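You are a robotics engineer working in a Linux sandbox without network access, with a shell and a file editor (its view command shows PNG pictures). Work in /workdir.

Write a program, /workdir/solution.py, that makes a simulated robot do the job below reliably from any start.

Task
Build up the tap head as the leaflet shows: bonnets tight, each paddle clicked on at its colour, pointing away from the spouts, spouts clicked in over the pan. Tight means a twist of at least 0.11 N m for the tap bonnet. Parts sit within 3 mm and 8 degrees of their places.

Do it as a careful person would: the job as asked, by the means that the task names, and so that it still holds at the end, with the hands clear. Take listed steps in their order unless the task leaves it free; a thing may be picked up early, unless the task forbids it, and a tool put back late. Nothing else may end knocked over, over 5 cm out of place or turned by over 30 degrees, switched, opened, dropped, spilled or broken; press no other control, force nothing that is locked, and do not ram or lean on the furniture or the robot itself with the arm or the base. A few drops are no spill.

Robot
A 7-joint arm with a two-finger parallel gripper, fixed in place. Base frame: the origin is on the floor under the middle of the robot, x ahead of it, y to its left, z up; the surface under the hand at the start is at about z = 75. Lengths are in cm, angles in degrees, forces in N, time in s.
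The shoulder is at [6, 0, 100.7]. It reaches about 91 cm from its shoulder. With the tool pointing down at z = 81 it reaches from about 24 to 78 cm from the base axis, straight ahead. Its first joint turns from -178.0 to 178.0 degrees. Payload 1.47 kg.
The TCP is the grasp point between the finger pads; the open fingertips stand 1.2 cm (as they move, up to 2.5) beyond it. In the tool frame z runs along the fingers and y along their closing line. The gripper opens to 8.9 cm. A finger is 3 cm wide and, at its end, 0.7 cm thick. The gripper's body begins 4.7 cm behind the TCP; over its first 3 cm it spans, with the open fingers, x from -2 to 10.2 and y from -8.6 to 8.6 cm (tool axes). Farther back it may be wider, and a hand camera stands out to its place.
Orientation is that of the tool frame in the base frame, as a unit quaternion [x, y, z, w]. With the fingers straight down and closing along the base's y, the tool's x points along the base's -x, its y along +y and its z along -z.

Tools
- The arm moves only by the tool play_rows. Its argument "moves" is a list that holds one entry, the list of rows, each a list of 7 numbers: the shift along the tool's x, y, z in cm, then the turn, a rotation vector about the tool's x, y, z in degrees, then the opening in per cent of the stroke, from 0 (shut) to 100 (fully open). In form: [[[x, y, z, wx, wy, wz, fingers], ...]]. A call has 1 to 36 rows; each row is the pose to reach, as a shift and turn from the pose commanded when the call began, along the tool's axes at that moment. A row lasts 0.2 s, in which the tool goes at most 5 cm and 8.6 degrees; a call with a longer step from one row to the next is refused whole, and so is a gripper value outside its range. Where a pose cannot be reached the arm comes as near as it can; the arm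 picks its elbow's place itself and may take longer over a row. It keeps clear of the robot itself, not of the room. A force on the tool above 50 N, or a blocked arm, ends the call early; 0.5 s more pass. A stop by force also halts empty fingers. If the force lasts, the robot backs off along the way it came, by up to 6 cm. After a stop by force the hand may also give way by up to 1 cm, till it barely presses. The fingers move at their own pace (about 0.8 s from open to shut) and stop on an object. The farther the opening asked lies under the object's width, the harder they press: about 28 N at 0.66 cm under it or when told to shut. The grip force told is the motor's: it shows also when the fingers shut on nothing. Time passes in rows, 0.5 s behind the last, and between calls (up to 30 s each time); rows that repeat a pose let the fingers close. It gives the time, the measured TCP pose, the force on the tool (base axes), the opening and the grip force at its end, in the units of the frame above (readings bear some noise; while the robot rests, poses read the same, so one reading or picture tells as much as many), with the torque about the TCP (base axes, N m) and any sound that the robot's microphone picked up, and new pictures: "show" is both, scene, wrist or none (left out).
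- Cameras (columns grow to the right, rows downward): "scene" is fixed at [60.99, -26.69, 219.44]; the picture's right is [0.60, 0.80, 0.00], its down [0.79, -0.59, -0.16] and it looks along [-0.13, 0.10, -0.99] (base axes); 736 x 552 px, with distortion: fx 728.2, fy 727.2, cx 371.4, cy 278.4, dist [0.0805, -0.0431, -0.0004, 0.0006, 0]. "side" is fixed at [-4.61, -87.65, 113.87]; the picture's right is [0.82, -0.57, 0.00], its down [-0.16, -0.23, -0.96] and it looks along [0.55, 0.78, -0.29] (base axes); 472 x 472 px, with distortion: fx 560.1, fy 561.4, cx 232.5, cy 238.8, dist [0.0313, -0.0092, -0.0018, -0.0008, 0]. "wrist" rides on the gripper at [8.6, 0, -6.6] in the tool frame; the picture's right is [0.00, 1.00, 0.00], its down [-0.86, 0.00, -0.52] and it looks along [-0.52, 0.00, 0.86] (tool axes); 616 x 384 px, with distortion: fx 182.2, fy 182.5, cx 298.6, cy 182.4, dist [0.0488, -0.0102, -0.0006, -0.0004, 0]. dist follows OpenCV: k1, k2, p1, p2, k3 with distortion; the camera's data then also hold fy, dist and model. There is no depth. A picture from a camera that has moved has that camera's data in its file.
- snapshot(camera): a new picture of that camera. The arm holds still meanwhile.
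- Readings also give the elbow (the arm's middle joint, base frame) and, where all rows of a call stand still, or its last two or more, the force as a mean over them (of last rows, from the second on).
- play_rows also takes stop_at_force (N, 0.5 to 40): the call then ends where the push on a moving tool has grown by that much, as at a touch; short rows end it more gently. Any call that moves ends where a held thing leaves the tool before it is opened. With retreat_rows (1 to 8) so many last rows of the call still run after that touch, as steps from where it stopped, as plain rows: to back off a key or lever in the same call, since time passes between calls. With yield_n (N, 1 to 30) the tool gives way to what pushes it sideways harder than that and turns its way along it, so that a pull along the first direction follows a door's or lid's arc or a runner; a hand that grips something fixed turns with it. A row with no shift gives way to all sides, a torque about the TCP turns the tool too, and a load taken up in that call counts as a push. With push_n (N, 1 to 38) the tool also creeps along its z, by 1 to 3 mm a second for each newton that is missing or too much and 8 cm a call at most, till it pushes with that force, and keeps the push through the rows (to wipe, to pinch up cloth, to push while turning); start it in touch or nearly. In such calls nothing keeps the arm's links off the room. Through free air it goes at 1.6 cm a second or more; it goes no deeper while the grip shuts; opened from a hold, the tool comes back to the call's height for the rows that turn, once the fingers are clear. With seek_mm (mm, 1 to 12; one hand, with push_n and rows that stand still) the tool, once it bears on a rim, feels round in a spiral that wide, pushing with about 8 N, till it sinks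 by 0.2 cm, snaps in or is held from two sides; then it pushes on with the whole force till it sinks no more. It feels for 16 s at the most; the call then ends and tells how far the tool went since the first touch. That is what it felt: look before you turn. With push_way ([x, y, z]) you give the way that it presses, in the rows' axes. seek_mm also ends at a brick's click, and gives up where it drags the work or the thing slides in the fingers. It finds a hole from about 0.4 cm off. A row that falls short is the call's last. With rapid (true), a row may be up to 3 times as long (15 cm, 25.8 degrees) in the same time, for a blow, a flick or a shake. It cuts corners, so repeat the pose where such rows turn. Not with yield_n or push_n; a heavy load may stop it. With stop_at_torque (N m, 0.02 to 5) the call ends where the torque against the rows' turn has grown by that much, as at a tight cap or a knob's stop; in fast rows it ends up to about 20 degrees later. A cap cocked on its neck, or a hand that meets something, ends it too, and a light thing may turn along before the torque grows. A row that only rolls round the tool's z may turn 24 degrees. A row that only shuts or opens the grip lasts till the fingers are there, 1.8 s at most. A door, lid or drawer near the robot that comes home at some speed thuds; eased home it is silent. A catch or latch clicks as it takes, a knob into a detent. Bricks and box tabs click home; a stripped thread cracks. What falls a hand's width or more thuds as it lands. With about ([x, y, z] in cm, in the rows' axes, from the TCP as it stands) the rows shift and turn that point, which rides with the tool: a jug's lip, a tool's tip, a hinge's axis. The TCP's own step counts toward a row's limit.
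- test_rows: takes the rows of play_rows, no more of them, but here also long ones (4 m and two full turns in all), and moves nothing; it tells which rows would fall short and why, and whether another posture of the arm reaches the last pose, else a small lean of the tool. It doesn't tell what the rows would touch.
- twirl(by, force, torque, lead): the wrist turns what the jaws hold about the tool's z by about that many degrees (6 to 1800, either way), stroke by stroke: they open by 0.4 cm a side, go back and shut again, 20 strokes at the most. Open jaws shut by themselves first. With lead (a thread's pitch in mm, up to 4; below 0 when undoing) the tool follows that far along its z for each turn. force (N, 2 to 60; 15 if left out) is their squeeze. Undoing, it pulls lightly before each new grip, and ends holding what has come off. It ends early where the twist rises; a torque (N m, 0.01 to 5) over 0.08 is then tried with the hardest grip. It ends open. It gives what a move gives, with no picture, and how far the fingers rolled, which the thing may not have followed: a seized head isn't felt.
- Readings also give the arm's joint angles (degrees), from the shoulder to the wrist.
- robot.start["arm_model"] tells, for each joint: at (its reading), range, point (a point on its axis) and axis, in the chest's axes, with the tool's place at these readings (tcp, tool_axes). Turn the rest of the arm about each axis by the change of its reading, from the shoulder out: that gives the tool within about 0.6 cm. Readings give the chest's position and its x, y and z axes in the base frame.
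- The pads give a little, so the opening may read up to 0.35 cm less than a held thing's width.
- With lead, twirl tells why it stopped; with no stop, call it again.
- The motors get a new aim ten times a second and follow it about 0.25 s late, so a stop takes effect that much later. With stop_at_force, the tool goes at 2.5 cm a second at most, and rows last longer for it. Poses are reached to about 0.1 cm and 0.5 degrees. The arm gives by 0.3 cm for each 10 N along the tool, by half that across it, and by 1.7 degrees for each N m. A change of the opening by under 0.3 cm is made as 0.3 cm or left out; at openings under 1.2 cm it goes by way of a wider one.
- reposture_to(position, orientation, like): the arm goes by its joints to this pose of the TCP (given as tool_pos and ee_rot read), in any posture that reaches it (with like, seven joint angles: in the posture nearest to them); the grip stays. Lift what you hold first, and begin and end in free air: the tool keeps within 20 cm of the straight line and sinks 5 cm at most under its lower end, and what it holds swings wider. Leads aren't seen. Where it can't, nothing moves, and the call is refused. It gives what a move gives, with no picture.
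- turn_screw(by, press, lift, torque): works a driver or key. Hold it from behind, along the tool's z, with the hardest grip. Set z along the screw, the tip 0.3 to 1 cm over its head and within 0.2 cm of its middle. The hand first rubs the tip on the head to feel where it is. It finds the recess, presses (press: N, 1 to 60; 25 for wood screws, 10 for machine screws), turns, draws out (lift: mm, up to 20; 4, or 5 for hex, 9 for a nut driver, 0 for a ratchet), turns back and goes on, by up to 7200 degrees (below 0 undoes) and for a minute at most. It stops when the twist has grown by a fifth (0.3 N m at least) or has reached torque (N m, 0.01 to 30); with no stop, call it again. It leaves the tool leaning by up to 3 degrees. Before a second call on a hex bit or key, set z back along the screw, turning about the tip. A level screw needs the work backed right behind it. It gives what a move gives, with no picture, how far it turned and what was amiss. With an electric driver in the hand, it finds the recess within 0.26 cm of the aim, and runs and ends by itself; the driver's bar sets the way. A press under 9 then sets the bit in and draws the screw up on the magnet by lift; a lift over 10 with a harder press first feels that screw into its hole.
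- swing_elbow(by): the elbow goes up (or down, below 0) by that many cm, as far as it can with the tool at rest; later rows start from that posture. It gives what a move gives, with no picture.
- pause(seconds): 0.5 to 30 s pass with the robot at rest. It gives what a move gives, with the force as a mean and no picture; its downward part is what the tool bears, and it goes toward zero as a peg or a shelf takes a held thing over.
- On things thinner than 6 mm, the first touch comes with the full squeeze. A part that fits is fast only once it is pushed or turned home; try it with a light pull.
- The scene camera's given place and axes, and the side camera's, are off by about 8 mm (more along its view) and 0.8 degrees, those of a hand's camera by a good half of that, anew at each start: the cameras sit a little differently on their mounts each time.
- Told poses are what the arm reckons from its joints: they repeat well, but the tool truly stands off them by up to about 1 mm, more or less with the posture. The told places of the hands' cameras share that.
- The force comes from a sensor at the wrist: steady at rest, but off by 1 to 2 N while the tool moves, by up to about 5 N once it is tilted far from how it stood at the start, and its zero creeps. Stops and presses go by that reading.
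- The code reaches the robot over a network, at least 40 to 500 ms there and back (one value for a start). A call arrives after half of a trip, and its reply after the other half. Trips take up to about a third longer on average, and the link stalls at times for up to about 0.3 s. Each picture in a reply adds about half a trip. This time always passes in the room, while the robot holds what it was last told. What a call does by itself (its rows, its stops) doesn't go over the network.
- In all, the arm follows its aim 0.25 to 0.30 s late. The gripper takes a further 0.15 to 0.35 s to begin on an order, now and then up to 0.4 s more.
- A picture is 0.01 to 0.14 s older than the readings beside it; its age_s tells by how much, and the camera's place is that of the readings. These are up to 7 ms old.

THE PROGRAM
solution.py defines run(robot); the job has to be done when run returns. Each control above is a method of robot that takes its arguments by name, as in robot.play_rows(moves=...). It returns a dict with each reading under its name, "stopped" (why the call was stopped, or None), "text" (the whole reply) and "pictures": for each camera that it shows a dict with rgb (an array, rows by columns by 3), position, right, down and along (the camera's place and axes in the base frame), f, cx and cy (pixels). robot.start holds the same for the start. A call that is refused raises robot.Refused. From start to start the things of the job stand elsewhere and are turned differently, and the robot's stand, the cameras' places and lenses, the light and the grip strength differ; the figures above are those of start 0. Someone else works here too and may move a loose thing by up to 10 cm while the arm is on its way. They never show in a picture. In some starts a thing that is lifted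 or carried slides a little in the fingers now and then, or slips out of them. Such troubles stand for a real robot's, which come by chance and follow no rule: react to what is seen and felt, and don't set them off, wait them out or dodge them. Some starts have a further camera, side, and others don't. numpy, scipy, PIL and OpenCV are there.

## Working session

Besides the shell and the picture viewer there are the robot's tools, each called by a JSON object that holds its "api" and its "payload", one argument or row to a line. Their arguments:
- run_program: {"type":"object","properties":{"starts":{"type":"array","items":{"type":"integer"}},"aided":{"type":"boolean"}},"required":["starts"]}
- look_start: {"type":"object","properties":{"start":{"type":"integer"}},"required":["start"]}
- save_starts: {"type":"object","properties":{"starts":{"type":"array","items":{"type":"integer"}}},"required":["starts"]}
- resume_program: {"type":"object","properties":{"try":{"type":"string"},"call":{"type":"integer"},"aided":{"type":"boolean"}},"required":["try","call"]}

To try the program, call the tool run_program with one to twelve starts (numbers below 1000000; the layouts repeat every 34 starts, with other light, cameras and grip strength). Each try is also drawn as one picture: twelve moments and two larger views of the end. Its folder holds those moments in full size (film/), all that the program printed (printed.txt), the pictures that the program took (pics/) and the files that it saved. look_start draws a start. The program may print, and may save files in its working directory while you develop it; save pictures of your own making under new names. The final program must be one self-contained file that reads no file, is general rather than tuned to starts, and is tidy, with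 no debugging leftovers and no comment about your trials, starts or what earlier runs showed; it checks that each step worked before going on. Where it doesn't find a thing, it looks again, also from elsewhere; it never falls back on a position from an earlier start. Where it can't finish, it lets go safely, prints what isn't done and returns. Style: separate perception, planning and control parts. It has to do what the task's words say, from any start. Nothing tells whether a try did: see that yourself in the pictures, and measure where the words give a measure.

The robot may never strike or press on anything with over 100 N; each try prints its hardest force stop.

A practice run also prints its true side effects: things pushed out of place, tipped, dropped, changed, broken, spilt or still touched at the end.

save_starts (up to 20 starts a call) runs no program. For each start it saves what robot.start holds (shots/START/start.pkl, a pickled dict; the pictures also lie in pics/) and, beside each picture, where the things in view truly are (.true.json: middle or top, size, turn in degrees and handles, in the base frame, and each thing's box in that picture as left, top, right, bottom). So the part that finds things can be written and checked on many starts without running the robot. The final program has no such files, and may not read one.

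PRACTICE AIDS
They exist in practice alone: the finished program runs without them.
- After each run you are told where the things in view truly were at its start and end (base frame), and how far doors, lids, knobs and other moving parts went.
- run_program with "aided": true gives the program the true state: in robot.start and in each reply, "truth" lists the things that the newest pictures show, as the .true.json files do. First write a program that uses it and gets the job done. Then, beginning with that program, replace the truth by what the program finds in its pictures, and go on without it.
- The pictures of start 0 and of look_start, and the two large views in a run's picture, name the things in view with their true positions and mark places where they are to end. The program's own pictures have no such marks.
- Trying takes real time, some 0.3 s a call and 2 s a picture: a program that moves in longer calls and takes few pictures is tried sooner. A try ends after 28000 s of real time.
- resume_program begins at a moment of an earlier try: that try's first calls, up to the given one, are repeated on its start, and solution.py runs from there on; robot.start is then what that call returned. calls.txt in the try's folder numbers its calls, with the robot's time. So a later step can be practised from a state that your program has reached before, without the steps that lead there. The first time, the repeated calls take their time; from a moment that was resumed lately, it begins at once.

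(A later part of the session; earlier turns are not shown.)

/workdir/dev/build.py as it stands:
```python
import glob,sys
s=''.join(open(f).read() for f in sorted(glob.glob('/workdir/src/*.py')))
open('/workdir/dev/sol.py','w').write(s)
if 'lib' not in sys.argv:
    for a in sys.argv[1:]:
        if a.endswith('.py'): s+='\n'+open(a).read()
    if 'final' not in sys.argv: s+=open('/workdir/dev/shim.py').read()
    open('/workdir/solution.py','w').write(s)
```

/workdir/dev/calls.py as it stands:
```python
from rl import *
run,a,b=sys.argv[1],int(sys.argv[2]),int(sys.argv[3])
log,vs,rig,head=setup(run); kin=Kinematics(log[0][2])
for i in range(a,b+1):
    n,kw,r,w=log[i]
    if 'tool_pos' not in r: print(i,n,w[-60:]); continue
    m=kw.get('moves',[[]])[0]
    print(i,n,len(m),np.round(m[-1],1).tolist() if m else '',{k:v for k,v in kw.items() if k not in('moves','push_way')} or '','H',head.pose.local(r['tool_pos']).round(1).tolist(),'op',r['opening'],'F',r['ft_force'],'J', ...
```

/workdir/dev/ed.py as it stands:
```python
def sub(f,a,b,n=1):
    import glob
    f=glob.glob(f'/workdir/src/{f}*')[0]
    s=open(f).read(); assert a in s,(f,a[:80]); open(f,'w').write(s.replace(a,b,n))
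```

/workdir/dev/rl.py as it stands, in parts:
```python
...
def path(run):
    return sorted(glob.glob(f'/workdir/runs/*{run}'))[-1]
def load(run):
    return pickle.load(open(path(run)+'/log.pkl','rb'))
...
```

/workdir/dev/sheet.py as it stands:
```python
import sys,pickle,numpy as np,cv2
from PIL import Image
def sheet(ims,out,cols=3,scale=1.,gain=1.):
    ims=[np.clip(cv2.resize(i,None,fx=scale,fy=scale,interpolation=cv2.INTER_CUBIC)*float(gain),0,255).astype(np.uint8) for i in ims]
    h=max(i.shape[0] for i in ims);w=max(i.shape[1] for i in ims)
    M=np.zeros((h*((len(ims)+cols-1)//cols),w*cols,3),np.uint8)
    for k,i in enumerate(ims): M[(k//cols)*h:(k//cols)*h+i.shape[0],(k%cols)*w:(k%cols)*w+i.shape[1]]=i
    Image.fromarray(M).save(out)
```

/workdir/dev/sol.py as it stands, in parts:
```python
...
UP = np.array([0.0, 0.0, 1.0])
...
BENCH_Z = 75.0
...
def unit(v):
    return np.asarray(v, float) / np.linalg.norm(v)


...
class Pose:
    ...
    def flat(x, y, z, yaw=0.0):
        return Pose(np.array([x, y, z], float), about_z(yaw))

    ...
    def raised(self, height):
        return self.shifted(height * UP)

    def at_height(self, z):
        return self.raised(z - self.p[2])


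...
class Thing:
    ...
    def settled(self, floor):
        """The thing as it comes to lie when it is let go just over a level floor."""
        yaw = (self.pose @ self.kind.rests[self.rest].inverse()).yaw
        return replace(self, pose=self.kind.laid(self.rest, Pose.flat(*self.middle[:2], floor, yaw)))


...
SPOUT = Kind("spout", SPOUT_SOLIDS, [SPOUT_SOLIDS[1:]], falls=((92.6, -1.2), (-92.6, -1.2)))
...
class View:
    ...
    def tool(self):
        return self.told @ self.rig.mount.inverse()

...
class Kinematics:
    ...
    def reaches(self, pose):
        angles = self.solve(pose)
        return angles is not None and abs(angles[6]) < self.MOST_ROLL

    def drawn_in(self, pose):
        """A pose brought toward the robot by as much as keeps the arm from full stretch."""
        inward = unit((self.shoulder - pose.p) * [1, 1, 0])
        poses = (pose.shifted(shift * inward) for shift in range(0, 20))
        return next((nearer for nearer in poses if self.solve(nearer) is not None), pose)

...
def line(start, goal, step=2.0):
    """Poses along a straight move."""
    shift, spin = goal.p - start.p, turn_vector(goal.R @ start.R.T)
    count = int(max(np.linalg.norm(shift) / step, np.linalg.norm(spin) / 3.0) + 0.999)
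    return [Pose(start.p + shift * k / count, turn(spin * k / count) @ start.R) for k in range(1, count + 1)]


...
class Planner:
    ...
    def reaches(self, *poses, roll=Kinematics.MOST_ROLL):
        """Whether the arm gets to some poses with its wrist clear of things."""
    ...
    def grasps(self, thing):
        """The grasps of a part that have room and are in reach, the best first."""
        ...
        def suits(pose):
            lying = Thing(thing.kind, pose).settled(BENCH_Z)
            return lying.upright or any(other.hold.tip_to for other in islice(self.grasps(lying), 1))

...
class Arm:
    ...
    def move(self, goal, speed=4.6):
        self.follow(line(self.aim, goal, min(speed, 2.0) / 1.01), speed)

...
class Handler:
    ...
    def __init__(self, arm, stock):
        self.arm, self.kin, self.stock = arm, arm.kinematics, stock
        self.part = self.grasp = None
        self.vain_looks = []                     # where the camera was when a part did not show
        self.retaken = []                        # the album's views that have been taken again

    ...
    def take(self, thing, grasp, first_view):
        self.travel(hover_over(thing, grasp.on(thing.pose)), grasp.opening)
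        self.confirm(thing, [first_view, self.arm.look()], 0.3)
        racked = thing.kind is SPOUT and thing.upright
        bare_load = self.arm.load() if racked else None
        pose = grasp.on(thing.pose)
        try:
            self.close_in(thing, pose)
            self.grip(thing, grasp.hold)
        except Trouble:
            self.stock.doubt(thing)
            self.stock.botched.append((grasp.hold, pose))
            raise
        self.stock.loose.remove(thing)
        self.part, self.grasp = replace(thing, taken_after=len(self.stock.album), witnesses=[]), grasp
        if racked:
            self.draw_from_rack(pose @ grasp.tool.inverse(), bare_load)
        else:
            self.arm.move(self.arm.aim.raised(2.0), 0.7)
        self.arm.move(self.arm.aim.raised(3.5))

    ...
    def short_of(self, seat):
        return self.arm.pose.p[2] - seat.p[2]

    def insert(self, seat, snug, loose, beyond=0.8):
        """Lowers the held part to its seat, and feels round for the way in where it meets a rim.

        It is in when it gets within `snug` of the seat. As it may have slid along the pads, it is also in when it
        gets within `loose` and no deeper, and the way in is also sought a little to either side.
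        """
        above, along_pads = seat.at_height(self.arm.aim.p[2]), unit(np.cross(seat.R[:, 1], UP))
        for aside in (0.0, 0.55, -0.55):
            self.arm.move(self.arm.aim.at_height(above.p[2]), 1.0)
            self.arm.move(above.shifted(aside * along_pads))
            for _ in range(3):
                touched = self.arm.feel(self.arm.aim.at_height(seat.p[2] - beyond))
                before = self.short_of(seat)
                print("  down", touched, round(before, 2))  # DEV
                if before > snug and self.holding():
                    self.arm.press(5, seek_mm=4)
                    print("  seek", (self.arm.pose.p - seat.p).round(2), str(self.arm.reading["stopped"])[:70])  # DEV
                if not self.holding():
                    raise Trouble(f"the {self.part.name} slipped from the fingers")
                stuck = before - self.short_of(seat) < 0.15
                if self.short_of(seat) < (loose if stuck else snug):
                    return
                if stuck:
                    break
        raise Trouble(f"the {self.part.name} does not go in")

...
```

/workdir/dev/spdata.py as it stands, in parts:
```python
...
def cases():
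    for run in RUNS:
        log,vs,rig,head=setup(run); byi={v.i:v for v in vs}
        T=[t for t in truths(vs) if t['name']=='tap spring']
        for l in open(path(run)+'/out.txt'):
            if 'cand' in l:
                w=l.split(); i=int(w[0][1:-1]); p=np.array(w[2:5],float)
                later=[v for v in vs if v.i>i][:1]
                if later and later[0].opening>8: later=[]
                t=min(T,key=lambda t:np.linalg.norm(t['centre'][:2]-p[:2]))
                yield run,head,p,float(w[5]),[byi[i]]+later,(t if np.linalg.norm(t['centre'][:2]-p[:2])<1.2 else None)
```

```bash
cd /workdir && cat > /tmp/e.py <<'EOF'
from ed import sub
sub('80','''        hooked = self.part and self.part.kind is SPOUT and abs(self.grasp.tool.R[0, 1]) > 0.5
''','''        hooked = self.part and self.part.kind is SPOUT and self.grasp.hold.tip_to
''')
sub('80','''self.arm.move(self.arm.aim @ Pose.flat(0, 0, -3.0), 1.0)''','''self.arm.move(self.arm.aim @ UNHOOK, 1.0)''')
sub('80','''            path += line(path[-1] if path else self.arm.aim, self.kin.drawn_in(pose) if height > 5 else pose)
''','''            if height > 5 or self.arm.stretched:
                pose = self.kin.drawn_in(pose)
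            path += line(path[-1] if path else self.arm.aim, pose)
''')
sub('70','''    @property
    def tangled(self):''','''    @property
    def stretched(self):
        return self.reading["joint angles"][3] < 30

    @property
    def tangled(self):''')
sub('55','''OFF_MIDDLE = (0.0, 0.5, -0.5, 0.9, -0.9)
''','''OFF_MIDDLE = (0.0, 0.5, -0.5, 0.9, -0.9)
UNHOOK = Pose.flat(0, 0, -3.0)                   # draws a finger out of the arch of a spout that was stood up
''')
sub('55','''        def suits(pose):
            lying = Thing(thing.kind, pose).settled(BENCH_Z)
            return lying.upright or any(other.hold.tip_to for other in islice(self.grasps(lying), 1))
''','''        def suits(pose):
            lying = Thing(thing.kind, pose).settled(BENCH_Z)
            if lying.upright:
                return thing.kind is not SPOUT or self.reaches((pose @ grasp.tool @ UNHOOK).raised(4.0))
            return any(other.hold.tip_to for other in islice(self.grasps(lying), 1))
''')
EOF
dev/py /tmp/e.py; python dev/build.py lib; grep -l -E "left the tool|slipped from" runs/0*/out.txt | while read f; do echo "$f $(grep -E 'left the tool|slipped from' $f | sed -E 's/.*While (fitting|clicking|clearing) the ([a-z]+ ?(paddle)?).*/\2/' | tr '\n' ',')"; done | sed 's/runs\///; s/\/out.txt//' | column -c 200
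```

```text
bash: column: command not found
```

```bash
cd /workdir && dev/py dev/calls.py 031_start210 88 96 | cut -c1-230;  dev/py dev/calls.py 031_start210 205 207 | cut -c1-230; dev/py dev/calls.py 031_start210 433 437 | cut -c1-230; dev/py dev/calls.py 031_start210 476 497 | cut -c1-230; sed -n '/\[95\]/,/\[149\]/p' runs/031_start210/out.txt | cut -c1-150
```

```text
88 play_rows 3 [0.0, 0.0, 0.0, 0.0, 0.0, 0.0, 24.8]  H [-33.2, -17.6, 7.8] op 2.23 F [0.1, 0.3, -0.2] J   t>seat_grille>fetch>take>travel>set_grip>play>call
89 play_rows 3 [8.1, -0.1, -1.2, -0.3, -5.0, 3.7, 24.8]  H [-25.3, -16.9, 9.7] op 2.23 F [0.2, 0.7, -0.4] J   fit>seat_grille>fetch>take>travel>follow>play>call
90 snapshot run>run>_do_some>persist>fit>seat_grille>fetch>take>look
91 play_rows 18 [-0.0, 0.0, 5.3, 0.3, 0.1, 0.2, 24.8] {'stop_at_force': 4.0} H [-25.3, -17.0, 4.4] op 2.23 F [0.2, 0.3, -0.2] J   rille>fetch>take>close_in>feel><genexpr>>play>call
92 play_rows 3 [0.0, 0.0, 0.0, 0.0, 0.0, 0.0, 0.0]  H [-25.3, -17.0, 4.4] op 0.59 F [0.4, 0.5, -0.1] J   fit>seat_grille>fetch>take>grip>set_grip>play>call
93 play_rows 4 [0.0, 0.0, -2.0, 0.0, 0.0, 0.0, 0.0]  H [-25.3, -17.0, 6.4] op 0.59 F [0.0, 0.0, -0.7] J   t>fit>seat_grille>fetch>take>move>follow>play>call
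94 play_rows 2 [0.0, 0.0, -3.5, 0.0, 0.0, 0.0, 0.0]  H [-25.3, -17.1, 9.9] op 0.04 F [-0.1, 0.0, 0.2] J   t>fit>seat_grille>fetch>take>move>follow>play>call
95 play_rows 7 [15.2, -16.8, 1.0, 0.0, 0.0, 0.4, 0.0]  H [-23.1, -15.6, 9.8] op 0.0 F [-0.3, 0.5, 0.2] J  stopped in row 1: the held thing left the tool; the commande ille>fetch>_dropping>carry>travel>follow>play>call
96 play_rows 3 [0.0, 0.0, 0.0, 0.0, 0.0, 0.0, 9.0]  H [-23.1, -15.6, 9.8] op 0.79 F [-0.1, -0.1, -0.4] J   me>persist>free_the_hand>let_go>set_grip>play>call
205 play_rows 18 [0.1, -0.1, 5.3, 0.3, -0.0, 1.2, 36.1] {'stop_at_force': 4.0} H [-2.7, -22.8, 4.9] op 3.17 F [0.2, 0.3, 0.0] J   >move_aside>take>close_in>feel><genexpr>>play>call
206 play_rows 3 [0.0, 0.0, 0.0, 0.0, 0.0, 0.0, 6.8]  H [-2.7, -22.8, 4.9] op 1.6 F [0.2, 0.1, 0.1] J   pout>fetch>move_aside>take>grip>set_grip>play>call
207 play_rows 4 [0.0, 0.0, -2.0, 0.0, 0.0, 0.0, 6.8]  H [-2.7, -22.8, 6.9] op 0.56 F [-0.2, 0.2, -0.1] J  stopped in row 4: the held thing left the tool; the commande _spout>fetch>move_aside>take>move>follow>play>call
433 play_rows 25 [-0.4, -0.1, 7.3, 0.1, -0.3, 0.4, 29.3] {'stop_at_force': 4.0} H [0.9, -22.0, 7.4] op 2.59 F [-0.2, 0.3, -0.4] J   spout>fetch>take>close_in>feel><genexpr>>play>call
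434 play_rows 3 [0.0, 0.0, 0.0, 0.0, 0.0, 0.0, 0.0]  H [1.0, -22.0, 7.5] op 1.01 F [-0.4, 0.3, 0.2] J   >fit>seat_spout>fetch>take>grip>set_grip>play>call
435 play_rows 2 [0.3, 0.0, -0.0, -0.0, -3.0, -0.0, 0.0]  H [0.7, -21.7, 7.6] op 1.01 F [1.0, 0.0, 0.4] J   ut>fetch>take>draw_from_rack>move>follow>play>call
436 play_rows 18 [0.0, 0.0, 0.0, 0.0, -0.0, -0.0, 0.0] {'stop_at_force': 7} H [0.7, -21.7, 7.5] op 1.01 F [0.0, -0.2, 0.3] J   pout>fetch>take>draw_from_rack>spiral_in>play>call
437 play_rows 10 [0.0, 0.0, -2.4, 0.0, 0.0, 0.0, 0.0]  H [0.7, -21.7, 9.9] op 0.0 F [-0.4, -0.4, 0.1] J  stopped in row 10: the held thing left the tool; the command ut>fetch>take>draw_from_rack>move>follow>play>call
476 pause 0  {'seconds': 1.0} H [-0.3, -20.7, 13.3] op 2.56 F [-0.4, 0.1, 0.2] J   o_some>persist>fit>seat_spout>fetch>take>load>call
477 play_rows 24 [-1.2, -0.5, 6.8, -0.3, 0.4, 0.4, 29.3] {'stop_at_force': 4.0} H [-0.2, -20.6, 6.4] op 2.56 F [0.0, 0.1, 0.4] J   spout>fetch>take>close_in>feel><genexpr>>play>call
478 play_rows 3 [0.0, 0.0, 0.0, 0.0, 0.0, 0.0, 0.0]  H [-0.2, -20.6, 6.4] op 1.01 F [0.0, 0.6, 0.1] J   >fit>seat_spout>fetch>take>grip>set_grip>play>call
479 play_rows 3 [1.1, 0.6, -0.1, 5.0, -10.0, -0.4, 0.0]  H [-0.5, -19.4, 6.7] op 1.01 F [-0.2, -0.3, 0.1] J   ut>fetch>take>draw_from_rack>move>follow>play>call
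480 play_rows 18 [0.0, 0.0, 0.0, 0.0, 0.0, 0.0, 0.0] {'stop_at_force': 7} H [-0.6, -19.5, 6.7] op 1.01 F [-0.3, 0.1, 0.2] J   pout>fetch>take>draw_from_rack>spiral_in>play>call
481 play_rows 10 [0.0, 0.0, -2.4, 0.0, 0.0, 0.0, 0.0]  H [-0.6, -19.5, 9.1] op 1.01 F [-0.3, 0.2, -0.2] J   ut>fetch>take>draw_from_rack>move>follow>play>call
482 pause 0  {'seconds': 1.0} H [-0.6, -19.5, 9.1] op 1.01 F [-0.2, 0.1, 0.0] J   fit>seat_spout>fetch>take>draw_from_rack>load>call
483 play_rows 2 [0.0, 0.0, -3.5, 0.0, 0.0, 0.0, 0.0]  H [-0.5, -19.5, 12.6] op 1.01 F [-0.5, 0.0, 0.2] J   st>fit>seat_spout>fetch>take>move>follow>play>call
484 play_rows 28 [17.2, 10.0, 0.2, 0.0, 0.0, 133.2, 0.0]  H [-4.9, -0.0, 12.4] op 1.01 F [-0.2, 0.0, -0.1] J   pout>fetch>_dropping>carry>travel>follow>play>call
485 snapshot n>_do_some>persist>fit>seat_spout>fetch>_dropping>carry>look
486 play_rows 2 [-0.1, -0.0, 0.0, -0.1, 0.0, 0.0, 0.0]  H [-4.9, -0.0, 12.4] op 1.01 F [-0.2, -0.2, 0.1] J   ersist>fit>seat_spout>insert>move>follow>play>call
487 play_rows 22 [0.0, 0.0, 3.3, 0.0, 0.0, 0.0, 0.0] {'stop_at_force': 3.0} H [-4.9, -0.0, 9.9] op 1.01 F [-0.1, 0.2, 0.7] J  stopped in row 19: the force on the tool changed by as much  ist>fit>seat_spout>insert>feel><genexpr>>pl
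488 play_rows 12 [0.0, 0.0, 0.0, 0.0, 0.0, 0.0, 0.0] {'push_n': 19, 'yield_n': 2} H [-4.9, 0.0, 9.8] op 1.01 F [-2.7, 0.1, 18.9] J   _some>persist>fit>seat_spout>click>press>play>call
489 play_rows 10 [0.0, 0.0, 0.0, 0.0, 0.0, 0.0, 0.0] {'push_n': 1, 'yield_n': 2} H [-5.4, -0.1, 9.7] op 1.01 F [-0.6, 0.5, 1.5] J   sist>fit>seat_spout>click>ease_off>press>play>call
490 play_rows 12 [0.0, 0.0, 0.0, 0.0, 0.0, 0.0, 0.0] {'push_n': 26, 'yield_n': 2} H [-5.9, -0.0, 8.5] op 1.01 F [-4.5, 1.0, 24.7] J   _some>persist>fit>seat_spout>click>press>play>call
491 play_rows 10 [0.0, 0.0, 0.0, 0.0, 0.0, 0.0, 0.0] {'push_n': 1, 'yield_n': 2} H [-6.0, -0.0, 8.5] op 1.01 F [2.6, 0.0, 1.3] J   sist>fit>seat_spout>click>ease_off>press>play>call
492 play_rows 3 [0.0, 0.0, -3.0, 0.0, 0.0, 0.0, 0.0]  H [-6.1, 0.0, 11.4] op 1.01 F [-0.2, 0.0, 0.0] J   n>run>_do_some>free_the_hand>rise>follow>play>call
493 play_rows 12 [9.9, 17.0, 1.3, 0.3, -0.8, 8.7, 0.0]  H [3.7, -17.1, 10.3] op 1.01 F [-0.5, 0.6, 0.0] J   d>set_down>_dropping>carry>travel>follow>play>call
494 snapshot run>run>_do_some>free_the_hand>set_down>_dropping>carry>look
495 play_rows 2 [0.2, -0.0, -0.0, 0.4, 0.2, 0.1, 0.0]  H [3.9, -17.1, 10.3] op 1.01 F [-0.5, -0.1, 0.4] J   ree_the_hand>set_down>insert>move>follow>play>call
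496 play_rows 25 [0.0, -0.0, 3.6, 0.0, 0.0, 0.0, 0.0] {'stop_at_force': 3.0} H [3.9, -17.1, 6.7] op 1.01 F [-0.6, 0.2, 0.6] J   _the_hand>set_down>insert>feel><genexpr>>play>call
497 play_rows 3 [0.0, 0.0, 0.0, 0.0, 0.0, 0.0, 20.4]  H [3.9, -17.1, 6.7] op 1.8 F [-0.3, 0.1, 0.1] J   e>free_the_hand>set_down>let_go>set_grip>play>call
[95] While fitting the grille: the arm was stopped: stopped in row 1: the held thing left the tool; the commanded pose is now the measured one
[106]   traced grille [ 37. -10.  82.] -> (array([ 36.7, -11.6,  76.6]), 0, 0.16) true ([34.3, -11.3, 76.6], 0)
[128]   fitted grille 0.17 [-0.64  0.14  0.  ] 0.0
[130]    ends 0.49 0.7
[130]   seen grille 0.49 [-0.07  0.01] [ 34.22 -11.33  75.  ]
[133]    ends 0.44 0.65
[133]   seen grille 0.44 [ 0.01 -0.01] [ 34.23 -11.34  75.  ]
[135]   took grille 0 0 0.59 23.5 [ 30. -22.  79.   0.  -0. 194.]
[141]   down True -0.01
[147]   fitted grille 0.81 [-0.05  0.    0.  ] 0.4
[147] centring the grille
[149]   fitted grille 0.81 [-0.05 -0.05  0.  ] 0.4
```

```bash
cd /workdir && cat > /tmp/slips.py <<'EOF'
from rl import *
import glob,os,pickle,re
for d in sorted(glob.glob('runs/0*_start*')):
    if not os.path.exists(d+'/log.pkl') or int(d[5:8])<16 or int(d[5:8]) in (21,): continue
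    try: log=pickle.load(open(d+'/log.pkl','rb'))
    except Exception: continue
    out=open(d+'/out.txt').read().splitlines() if os.path.exists(d+'/out.txt') else []
    took={int(m.group(1)):m.group(2) for l in out if (m:=re.match(r'\[(\d+)\]\s+took (\w+ ?(?:paddle)? ?\d?)',l))}
    ev=[]
    for g,(i,name) in enumerate(sorted(took.items())):
        r0=log[i][2]; op=r0['opening']; p0=np.array(r0['tool_pos']); 
        for k in range(i+1,min(i+25,len(log))):
            n,kw,r,w=log[k]
            if 'opening' not in r: continue
            m=kw.get('moves',[[[0]*7]])[0]
            if n=='play_rows' and m[-1][6]*.0887>op: break
            if r['opening']<op-0.35 or 'left the tool' in str(r['stopped']):
                p=np.array(r['tool_pos'])
                ev.append(f"{name.strip()}#{g} t{r['clock']-r0['clock']:.1f} dz{p[2]-p0[2]:.1f} dxy{np.linalg.norm((p-p0)[:2]):.0f} {'ins' if 'insert' in w else ''}"); break
    if ev: print(d[5:],len(took),' | '.join(ev))
EOF
dev/py /tmp/slips.py
```

```text
018_start107 2 pan 5#0 t4.4 dz5.5 dxy0  | pan 5#1 t7.1 dz7.0 dxy19 
018_start116 15 pan 5#1 t1.9 dz2.6 dxy0  | pan 5#2 t3.2 dz5.4 dxy0 
020_start116 20 red paddle 2#1 t9.2 dz7.3 dxy20  | pan 5#19 t2.2 dz2.4 dxy0 
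022_start139 16 pan 0#0 t1.6 dz2.0 dxy0 
022_start141 14 blue paddle 0#13 t5.5 dz4.5 dxy11 
023_start153 18 yellow paddle 0#12 t9.2 dz3.0 dxy14 
023_start158 17 spout 0#16 t12.9 dz6.1 dxy0 
025_start173 9 pan 0#0 t4.2 dz6.8 dxy1  | pan 0#8 t1.6 dz2.0 dxy0 
025_start175 22 pan 0#3 t1.6 dz2.0 dxy0 
027_start183 19 grille 0#1 t4.3 dz4.9 dxy12 
027_start185 29 red paddle 3#13 t2.6 dz5.5 dxy0 
028_start186 2 pan 0#0 t11.3 dz2.0 dxy17 ins
028_start188 19 pan 0#0 t3.1 dz5.5 dxy0  | plunger 0#5 t6.6 dz8.7 dxy51  | spout 0#17 t7.9 dz2.7 dxy0 
028_start189 25 spout 0#15 t10.5 dz6.2 dxy0  | spout 0#20 t10.4 dz6.2 dxy0  | spout 1#22 t37.4 dz1.8 dxy9 ins
031_start210 17 grille 0#2 t2.4 dz5.5 dxy0  | spout 1#5 t1.3 dz2.0 dxy0  | spout 0#10 t7.5 dz2.5 dxy0 
031_start211 10 grille 0#2 t101.8 dz2.6 dxy19 ins
```

```bash
cd /workdir && grep -h "  seek" runs/02[3-9]*/out.txt runs/03*/out.txt | sed -E 's/.*\] +(stopped in row [0-9]+: )?//' | cut -c1-60 | sort | uniq -c; cat > /tmp/a.py <<'EOF'
import glob,pickle,collections,re
c=collections.Counter()
for d in sorted(glob.glob('runs/0[23]*_start*')):
    if int(d[5:8])<23: continue
    try: log=pickle.load(open(d+'/log.pkl','rb'))
    except Exception: continue
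    for n,kw,r,w in log:
        if 'seek_mm' in kw:
            k=next((x for x in w.split('>') if x.startswith('seat_')),'')+('/set' if 'set_down' in w else '')
            c[(re.sub(r'[-\d.]+','#',str(r['stopped']))[:260],k)]+=1
by=collections.defaultdict(dict)
for (t,k),v in c.items(): by[t][k[5:]]=v
for t,v in by.items(): print(t,v)
EOF
python /tmp/a.py; grep -h -A3 "took spout" runs/030*/out.txt | grep -E "down|seek" | awk '{print $2,$3,$4}' | sort | uniq -c | head -30
```

```text
     89 None
    185 it sank and bears again, or is held from two sides; 
      2 the held thing left the tool; the commanded pose is 
None {'grille': 25, 'bonnet': 6, 'plunger': 8, 'spout': 15, 'spring': 4, 'pan': 15, 'paddle': 4, 'spout/set': 12}
stopped in row #: it sank and bears again, or is held from two sides; the commanded pose is now the measured one {'plunger': 14, 'paddle': 27, 'spout': 64, 'bonnet': 20, 'pan': 11, 'grille': 1, 'spring': 31, 'spout/set': 17}
stopped in row #: the held thing left the tool; the commanded pose is now the measured one {'spout/set': 1, 'grille': 1}
      1 down True 0.02
      1 down True 0.05
      2 down True 0.06
      3 down True 0.07
      2 down True 0.1
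      1 down True 0.12
      1 down True 0.14
      1 down True 0.16
      1 down True 1.13
      1 down True 1.16
      3 down True 1.17
      1 down True 1.19
      1 down True 1.2
      2 down True 1.22
      1 down True 1.23
      1 down True 1.29
      1 down True 1.32
      1 seek [ 0.05
      1 seek [ 0.12
      1 seek [-0.06 -0.01
      1 seek [-0.08 0.28
      1 seek [-0.1 0.04
      1 seek [-0.12 0.
      1 seek [-0.15 -0.08
      1 seek [-0.15 0.16
      1 seek [-0.16 0.01
      1 seek [-0.23 0.09
      1 seek [-0.34 -0.08
      1 seek [0.01 0.
```

```bash
cd /workdir && cat > /tmp/a.py <<'EOF'
import glob,pickle,collections,re
import numpy as np
c=collections.defaultdict(list)
for d in sorted(glob.glob('runs/0[23]*_start*')):
    if int(d[5:8])<27: continue
    try: log=pickle.load(open(d+'/log.pkl','rb'))
    except Exception: continue
    for i,(n,kw,r,w) in enumerate(log):
        if 'seek_mm' in kw and 'spout' in w:
            extra=[l for l in r['text'].splitlines() if not re.match(r'(clock|tool_pos|ee_rot|ft_force|mean force|moment|opening|grip_force|joint|elbow|chest|stopped)',l)]
            p0=log[i-1][2]
            if 'tool_pos' not in p0: continue
            c[re.sub(r'-?\d+\.?\d*','#',' | '.join(extra))[:300]].append((d[5:],i,round(r['clock']-p0['clock'],1),(np.array(r['tool_pos'])-p0['tool_pos']).round(2).tolist()))
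for t,v in c.items(): print(len(v),t,v[:3],'\n')
EOF
python /tmp/a.py
```

```text
80 the tool went since the first touch: [#, #, #] [('027_start178', 697, 3.6, [-0.04, -0.01, -1.13]), ('027_start178', 721, 3.5, [-0.04, -0.02, -1.1]), ('027_start179', 550, 4.4, [0.09, 0.01, -1.22])] 

1 the tool went since the first touch: [#, #, #] | hardest press of base, trunk or arm so far: # N | stops so far: #, the hardest at # N [('027_start185', 827, 9.9, [-0.36, 0.17, -1.24])] 
```

```bash
cd /workdir && cat > /tmp/a.py <<'EOF'
import glob,re,collections
rows=collections.defaultdict(list)
for f in sorted(glob.glob('runs/0[23]*_start*/out.txt')):
    if int(f[5:8])<22: continue
    L=open(f).read().splitlines(); step=''
    for i,l in enumerate(L):
        m=re.match(r'\[\d+\] (fitting|clearing) the (?:red |yellow |blue )?(\w+)',l)
        if m: step=m.group(2)
        if '  seek' in l:
            before=float(L[i-1].split()[-1]); v=[float(x) for x in re.search(r'seek \[(.*?)\]',l).group(1).split()]
            found='sank' in l
            if before-v[2]<0.15:
                nxt=next((x for x in L[i+1:] if re.search('While|fitted|pressed|down',x)),'')
                rows[(step,found)].append(f"{f[5:8]}_{f[14:17]} {before:.2f} {re.sub(r'^.[0-9]+. +','',nxt)[:22]}")
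for k,v in sorted(rows.items()): print(k,len(v),' | '.join(v[:14]),'\n')
EOF
python /tmp/a.py
```

```text
('bonnet', False) 2 027_181 1.41 down True 2.83 | 027_181 0.61 While tightening the b 

('grille', False) 5 026_175 0.48 fitted grille 0.42 [-0 | 026_175 1.13 down True 0.71 | 031_211 0.96 down True 1.34 | 031_211 0.93 down True 1.95 | 031_211 0.37 fitted grille 0.88 [ 0 

('paddle', False) 2 030_206 0.64 fitted red paddle 0.79 | 030_206 0.60 fitted yellow paddle 0 

('paddle', True) 5 022_138 0.31 fitted red paddle 0.72 | 026_172 0.66 fitted red paddle 0.78 | 026_172 0.33 fitted blue paddle 0.8 | 026_174 0.35 fitted blue paddle 0.7 | 027_178 0.35 fitted yellow paddle 0 

('pan', False) 9 022_140 0.39 fitted pan 0.49 [-0.34 | 028_191 1.41 down True 1.41 | 028_191 1.41 down True 1.38 | 028_191 1.38 While fitting the pan: | 028_191 1.38 down True 1.35 | 028_191 1.35 down True 1.31 | 028_191 1.31 While fitting the pan: | 028_191 1.09 down True 1.0 | 028_191 0.70 fitted pan 0.51 [0.05  

('plunger', False) 3 027_185 1.51 down True 1.37 | 027_185 3.40 down True 3.29 | 027_185 0.88 down False -0.12 

('spout', False) 4 029_195 0.86 While fitting the spou | 031_210 0.69 pressed [] [ 0.42 -0.3 | 031_210 0.94 While fitting the spou | 031_212 0.97 While fitting the spou 

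('spring', True) 2 027_179 0.50 While fitting the spri | 027_179 0.37 down False -0.13 
```

```bash
cd /workdir && cat > /tmp/e.py <<'EOF'
from ed import sub
sub('80','''        It is in when it gets within `snug` of the seat. As it may have slid along the pads, it is also in when it
        gets within `loose` and no deeper, and the way in is also sought a little to either side.
        """
        above, along_pads = seat.at_height(self.arm.aim.p[2]), unit(np.cross(seat.R[:, 1], UP))
        for aside in (0.0, 0.55, -0.55):
''','''        It is in when it gets within `snug` of the seat. As it may have slid along the pads, it is also in when it
        gets within `loose` and no deeper, and the way in is also sought a little to either side. The hole for a spout
        is so shallow that in this case, or if the spout was picked up astray, the hole's walls have to be felt.
        """
        above, along_pads = seat.at_height(self.arm.aim.p[2]), unit(np.cross(seat.R[:, 1], UP))
        spout = self.part.kind is SPOUT
        snug = -np.inf if spout and self.astray else snug
        for aside in (0.0, 0.55, -0.55, 1.1, -1.1):
''')
sub('80','''                if self.short_of(seat) < (loose if stuck else snug):
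                    return
''','''                walls = "held from two sides" in str(self.arm.reading["stopped"])
                if self.short_of(seat) < (loose if stuck and (walls or not spout) else snug):
                    return
''')
sub('80','''        self.part, self.grasp = replace(thing, taken_after=len(self.stock.album), witnesses=[]), grasp
''','''        self.part, self.grasp = replace(thing, taken_after=len(self.stock.album), witnesses=[]), grasp
        self.astray = racked and bool(thing.witnesses)
''')
sub('80','''        self.part = self.grasp = None
        self.vain_looks''','''        self.part = self.grasp = None
        self.astray = False                      # whether the held part stood somewhere after a fall
        self.vain_looks''')
EOF
dev/py /tmp/e.py; grep -n "ends" src/*.py | head; python dev/build.py; sed -n 1,115p src/25_fit.py
```

```text
src/25_fit.py:104:    """How well a view bears out a thing's pose. A long thing's ends must show as well as its sides."""
src/25_fit.py:108:        ends = np.abs(pose.local(points)[:, 0]) < thing.kind.looks[0][0][:, 0].max() - 0.3
src/25_fit.py:109:        if ends.sum() > 8:
src/25_fit.py:110:            edges = edge_profiles(view, view.project(points[ends]), normals[ends], np.arange(-1.0, 1.1, 0.5))
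src/25_fit.py:111:            print("   ends", round(support, 2), round(float(edges.mean(0).max()), 2))  # DEV
src/50_kin.py:51:        """Joint angles for a pose, clear of the joints' ends and of full stretch, or None. The last joint may be anywhere."""
src/55_plan.py:328:            ends = [pose.at_height(max(pose.p[2], BENCH_Z + height)) for pose in (start, goal)]
src/55_plan.py:329:            vias = [self.kin.within(pose, inner, outer) for pose in ends]
src/55_plan.py:330:            for first, last in ((ends[0], ends[1]), (start, ends[1]), (ends[0], goal), (start, goal)):


# =============================================================================
# Perception: fitting a thing's outline to pictures
# =============================================================================

def outline(view, solids):
    """Points on the outline of some convex solids that a view shows, and their outward pixel directions."""
    eye = view.camera.p

    def flatten(points):
        return (points[:, :2] - eye[:2]) / np.maximum(eye[2] - points[:, 2:], 0.5) * view.focal[0]

    hulls = [solid[cv2.convexHull(flatten(solid).astype(np.float32), returnPoints=False)[:, 0]] for solid in solids]
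    points, normals = [], []
    for hull in hulls:
        loop = np.vstack([hull, hull[:1]])
        lengths = np.r_[0, np.cumsum(np.linalg.norm(np.diff(flatten(loop), axis=0), axis=1))]
        marks = np.arange(0.7, lengths[-1] - 0.1, 1.5)
        here, ahead = (np.stack([np.interp(m, lengths, c) for c in loop.T], 1) for m in (marks, marks + 0.1))
        bare = np.ones(len(here), bool)
        for other in hulls:
            if other is not hull:
                corners = flatten(other)
                sides = np.roll(corners, -1, 0) - corners
                inward = sides[:, ::-1] * [-1, 1] / (np.linalg.norm(sides, axis=1, keepdims=True) + 1e-9)
                bare &= (flatten(here) @ inward.T - (corners * inward).sum(1)).min(1) < -0.3
        along = view.project(ahead) - view.project(here)
        points.append(here[bare])
        normals.append((along[:, ::-1] * [-1, 1] / (np.linalg.norm(along, axis=1, keepdims=True) + 1e-9))[bare])
    points, normals = np.vstack(points), np.vstack(normals)
    pixels = view.project(points)
    shown = np.all([lookup(view.map("open"), pixels + t * normals) > 0.99 for t in (-2, 3)], 0)
    return points[shown], normals[shown]


def edge_profiles(view, pixels, normals, offsets):
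    """How much each offset along each normal looks like an edge; changes of hue count most."""
    inner, outer = (lookup(view.rgb, pixels[:, None] + normals[:, None] * (offsets + shift)[:, None])
                    for shift in (-0.9, 0.9))
    grey = (inner - outer).mean(-1, keepdims=True)
    contrast = np.linalg.norm(inner - outer - grey, axis=-1) + 0.3 * np.abs(grey[..., 0])
    return np.tanh(contrast / (0.25 * view.map("level")))


def fit_outline(kind, pose, views, freedoms, rounds=2):
    """Moves a pose till the thing's outline lies on edges. Gives the pose and how well edges bear it out.

    Each freedom is (shift, turn) in the base frame: the farthest that the pose may be off in that way.
    """
    def moved(pose, amounts):
        shift, spin = np.tensordot(amounts, freedoms, 1)
        return Pose(pose.p + shift, turn(spin) @ pose.R)

    freedoms = np.array(freedoms, float)
    count, support = len(freedoms), 0.0
    if count < 4:
        lattice, sizes = np.array(list(product(np.linspace(-1, 1, 9), repeat=count))), (1.0, 0.3, 0.09)
    else:
        lattice, sizes = np.random.default_rng(0).uniform(-1, 1, (1500, count)), np.geomspace(0.7, 0.07, 6)
        lattice[0] = 0.0
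    for _ in range(rounds):
        seen = []
        for view in views:
            points, normals = map(np.vstack, zip(*(outline(view, [pose.at(s) for s in group]) for group in kind.looks)))
            pixels, own = view.project(points), pose.local(points)
            slopes = [((view.project(moved(pose, 0.1 * e).at(own)) - pixels) * normals).sum(1) * 10 for e in np.eye(count)]
            seen.append((view, pixels, normals, np.array(slopes).T))
        slopes = np.vstack([s[3] for s in seen])
        if len(slopes) < 10:
            return pose, 0.0
        reach = np.ceil(1.4 * np.abs(slopes).sum(1).max())
        offsets = np.arange(-reach, reach + 0.1, 0.25)
        edges = np.vstack([edge_profiles(*s[:3], offsets) for s in seen if len(s[1])]).astype(np.float32)
        amounts = np.zeros(count)
        for size in sizes:
            blur = max(2.4, size * np.percentile(np.abs(slopes), 90) * 0.7)
            smooth = cv2.GaussianBlur(edges, (0, 0), blur, sigmaY=1e-3)
            trials = amounts + size * lattice
            columns = np.clip(np.round((trials @ slopes.T + reach) * 4).astype(int), 0, len(offsets) - 1)
            scores = smooth[np.arange(len(slopes)), columns].mean(1)
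            best = np.argmax(scores - 0.005 * (trials ** 2).sum(1))
            amounts, support = trials[best], float(scores[best])
        pose, freedoms = moved(pose, amounts), freedoms * 0.4
    return pose, support


def on_bench(kind, upright, shift, spin):
    """The freedoms of a thing that rests on something level."""
    still = np.zeros(3)
    ways = [([shift, 0, 0], still), ([0, shift, 0], still)]
    return ways if kind.round and upright else ways + [(still, spin * UP)]


def in_space(thing, shift):
    """The freedoms of a thing that may lie in any way; it turns about its middle."""
    lever = thing.middle - thing.pose.p
    angle = shift / np.linalg.norm(np.vstack(thing.solids) - thing.middle, axis=1).max()
    return [(shift * axis, np.zeros(3)) for axis in np.eye(3)] \
        + [(np.cross(lever, angle * axis), np.degrees(angle * axis)) for axis in np.eye(3)]


def support_of(thing, view):
    """How well a view bears out a thing's pose. A long thing's ends must show as well as its sides."""
    pose, support = fit_outline(thing.kind, thing.pose, [view], on_bench(thing.kind, True, 0.08, 0.3), 1)
    if thing.kind in (PAN, GRILLE):
        points, normals = outline(view, [pose.at(solid) for solid in thing.kind.looks[0]])
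        ends = np.abs(pose.local(points)[:, 0]) < thing.kind.looks[0][0][:, 0].max() - 0.3
        if ends.sum() > 8:
            edges = edge_profiles(view, view.project(points[ends]), normals[ends], np.arange(-1.0, 1.1, 0.5))
            print("   ends", round(support, 2), round(float(edges.mean(0).max()), 2))  # DEV
            return min(support, float(edges.mean(0).max()))
    return support
```

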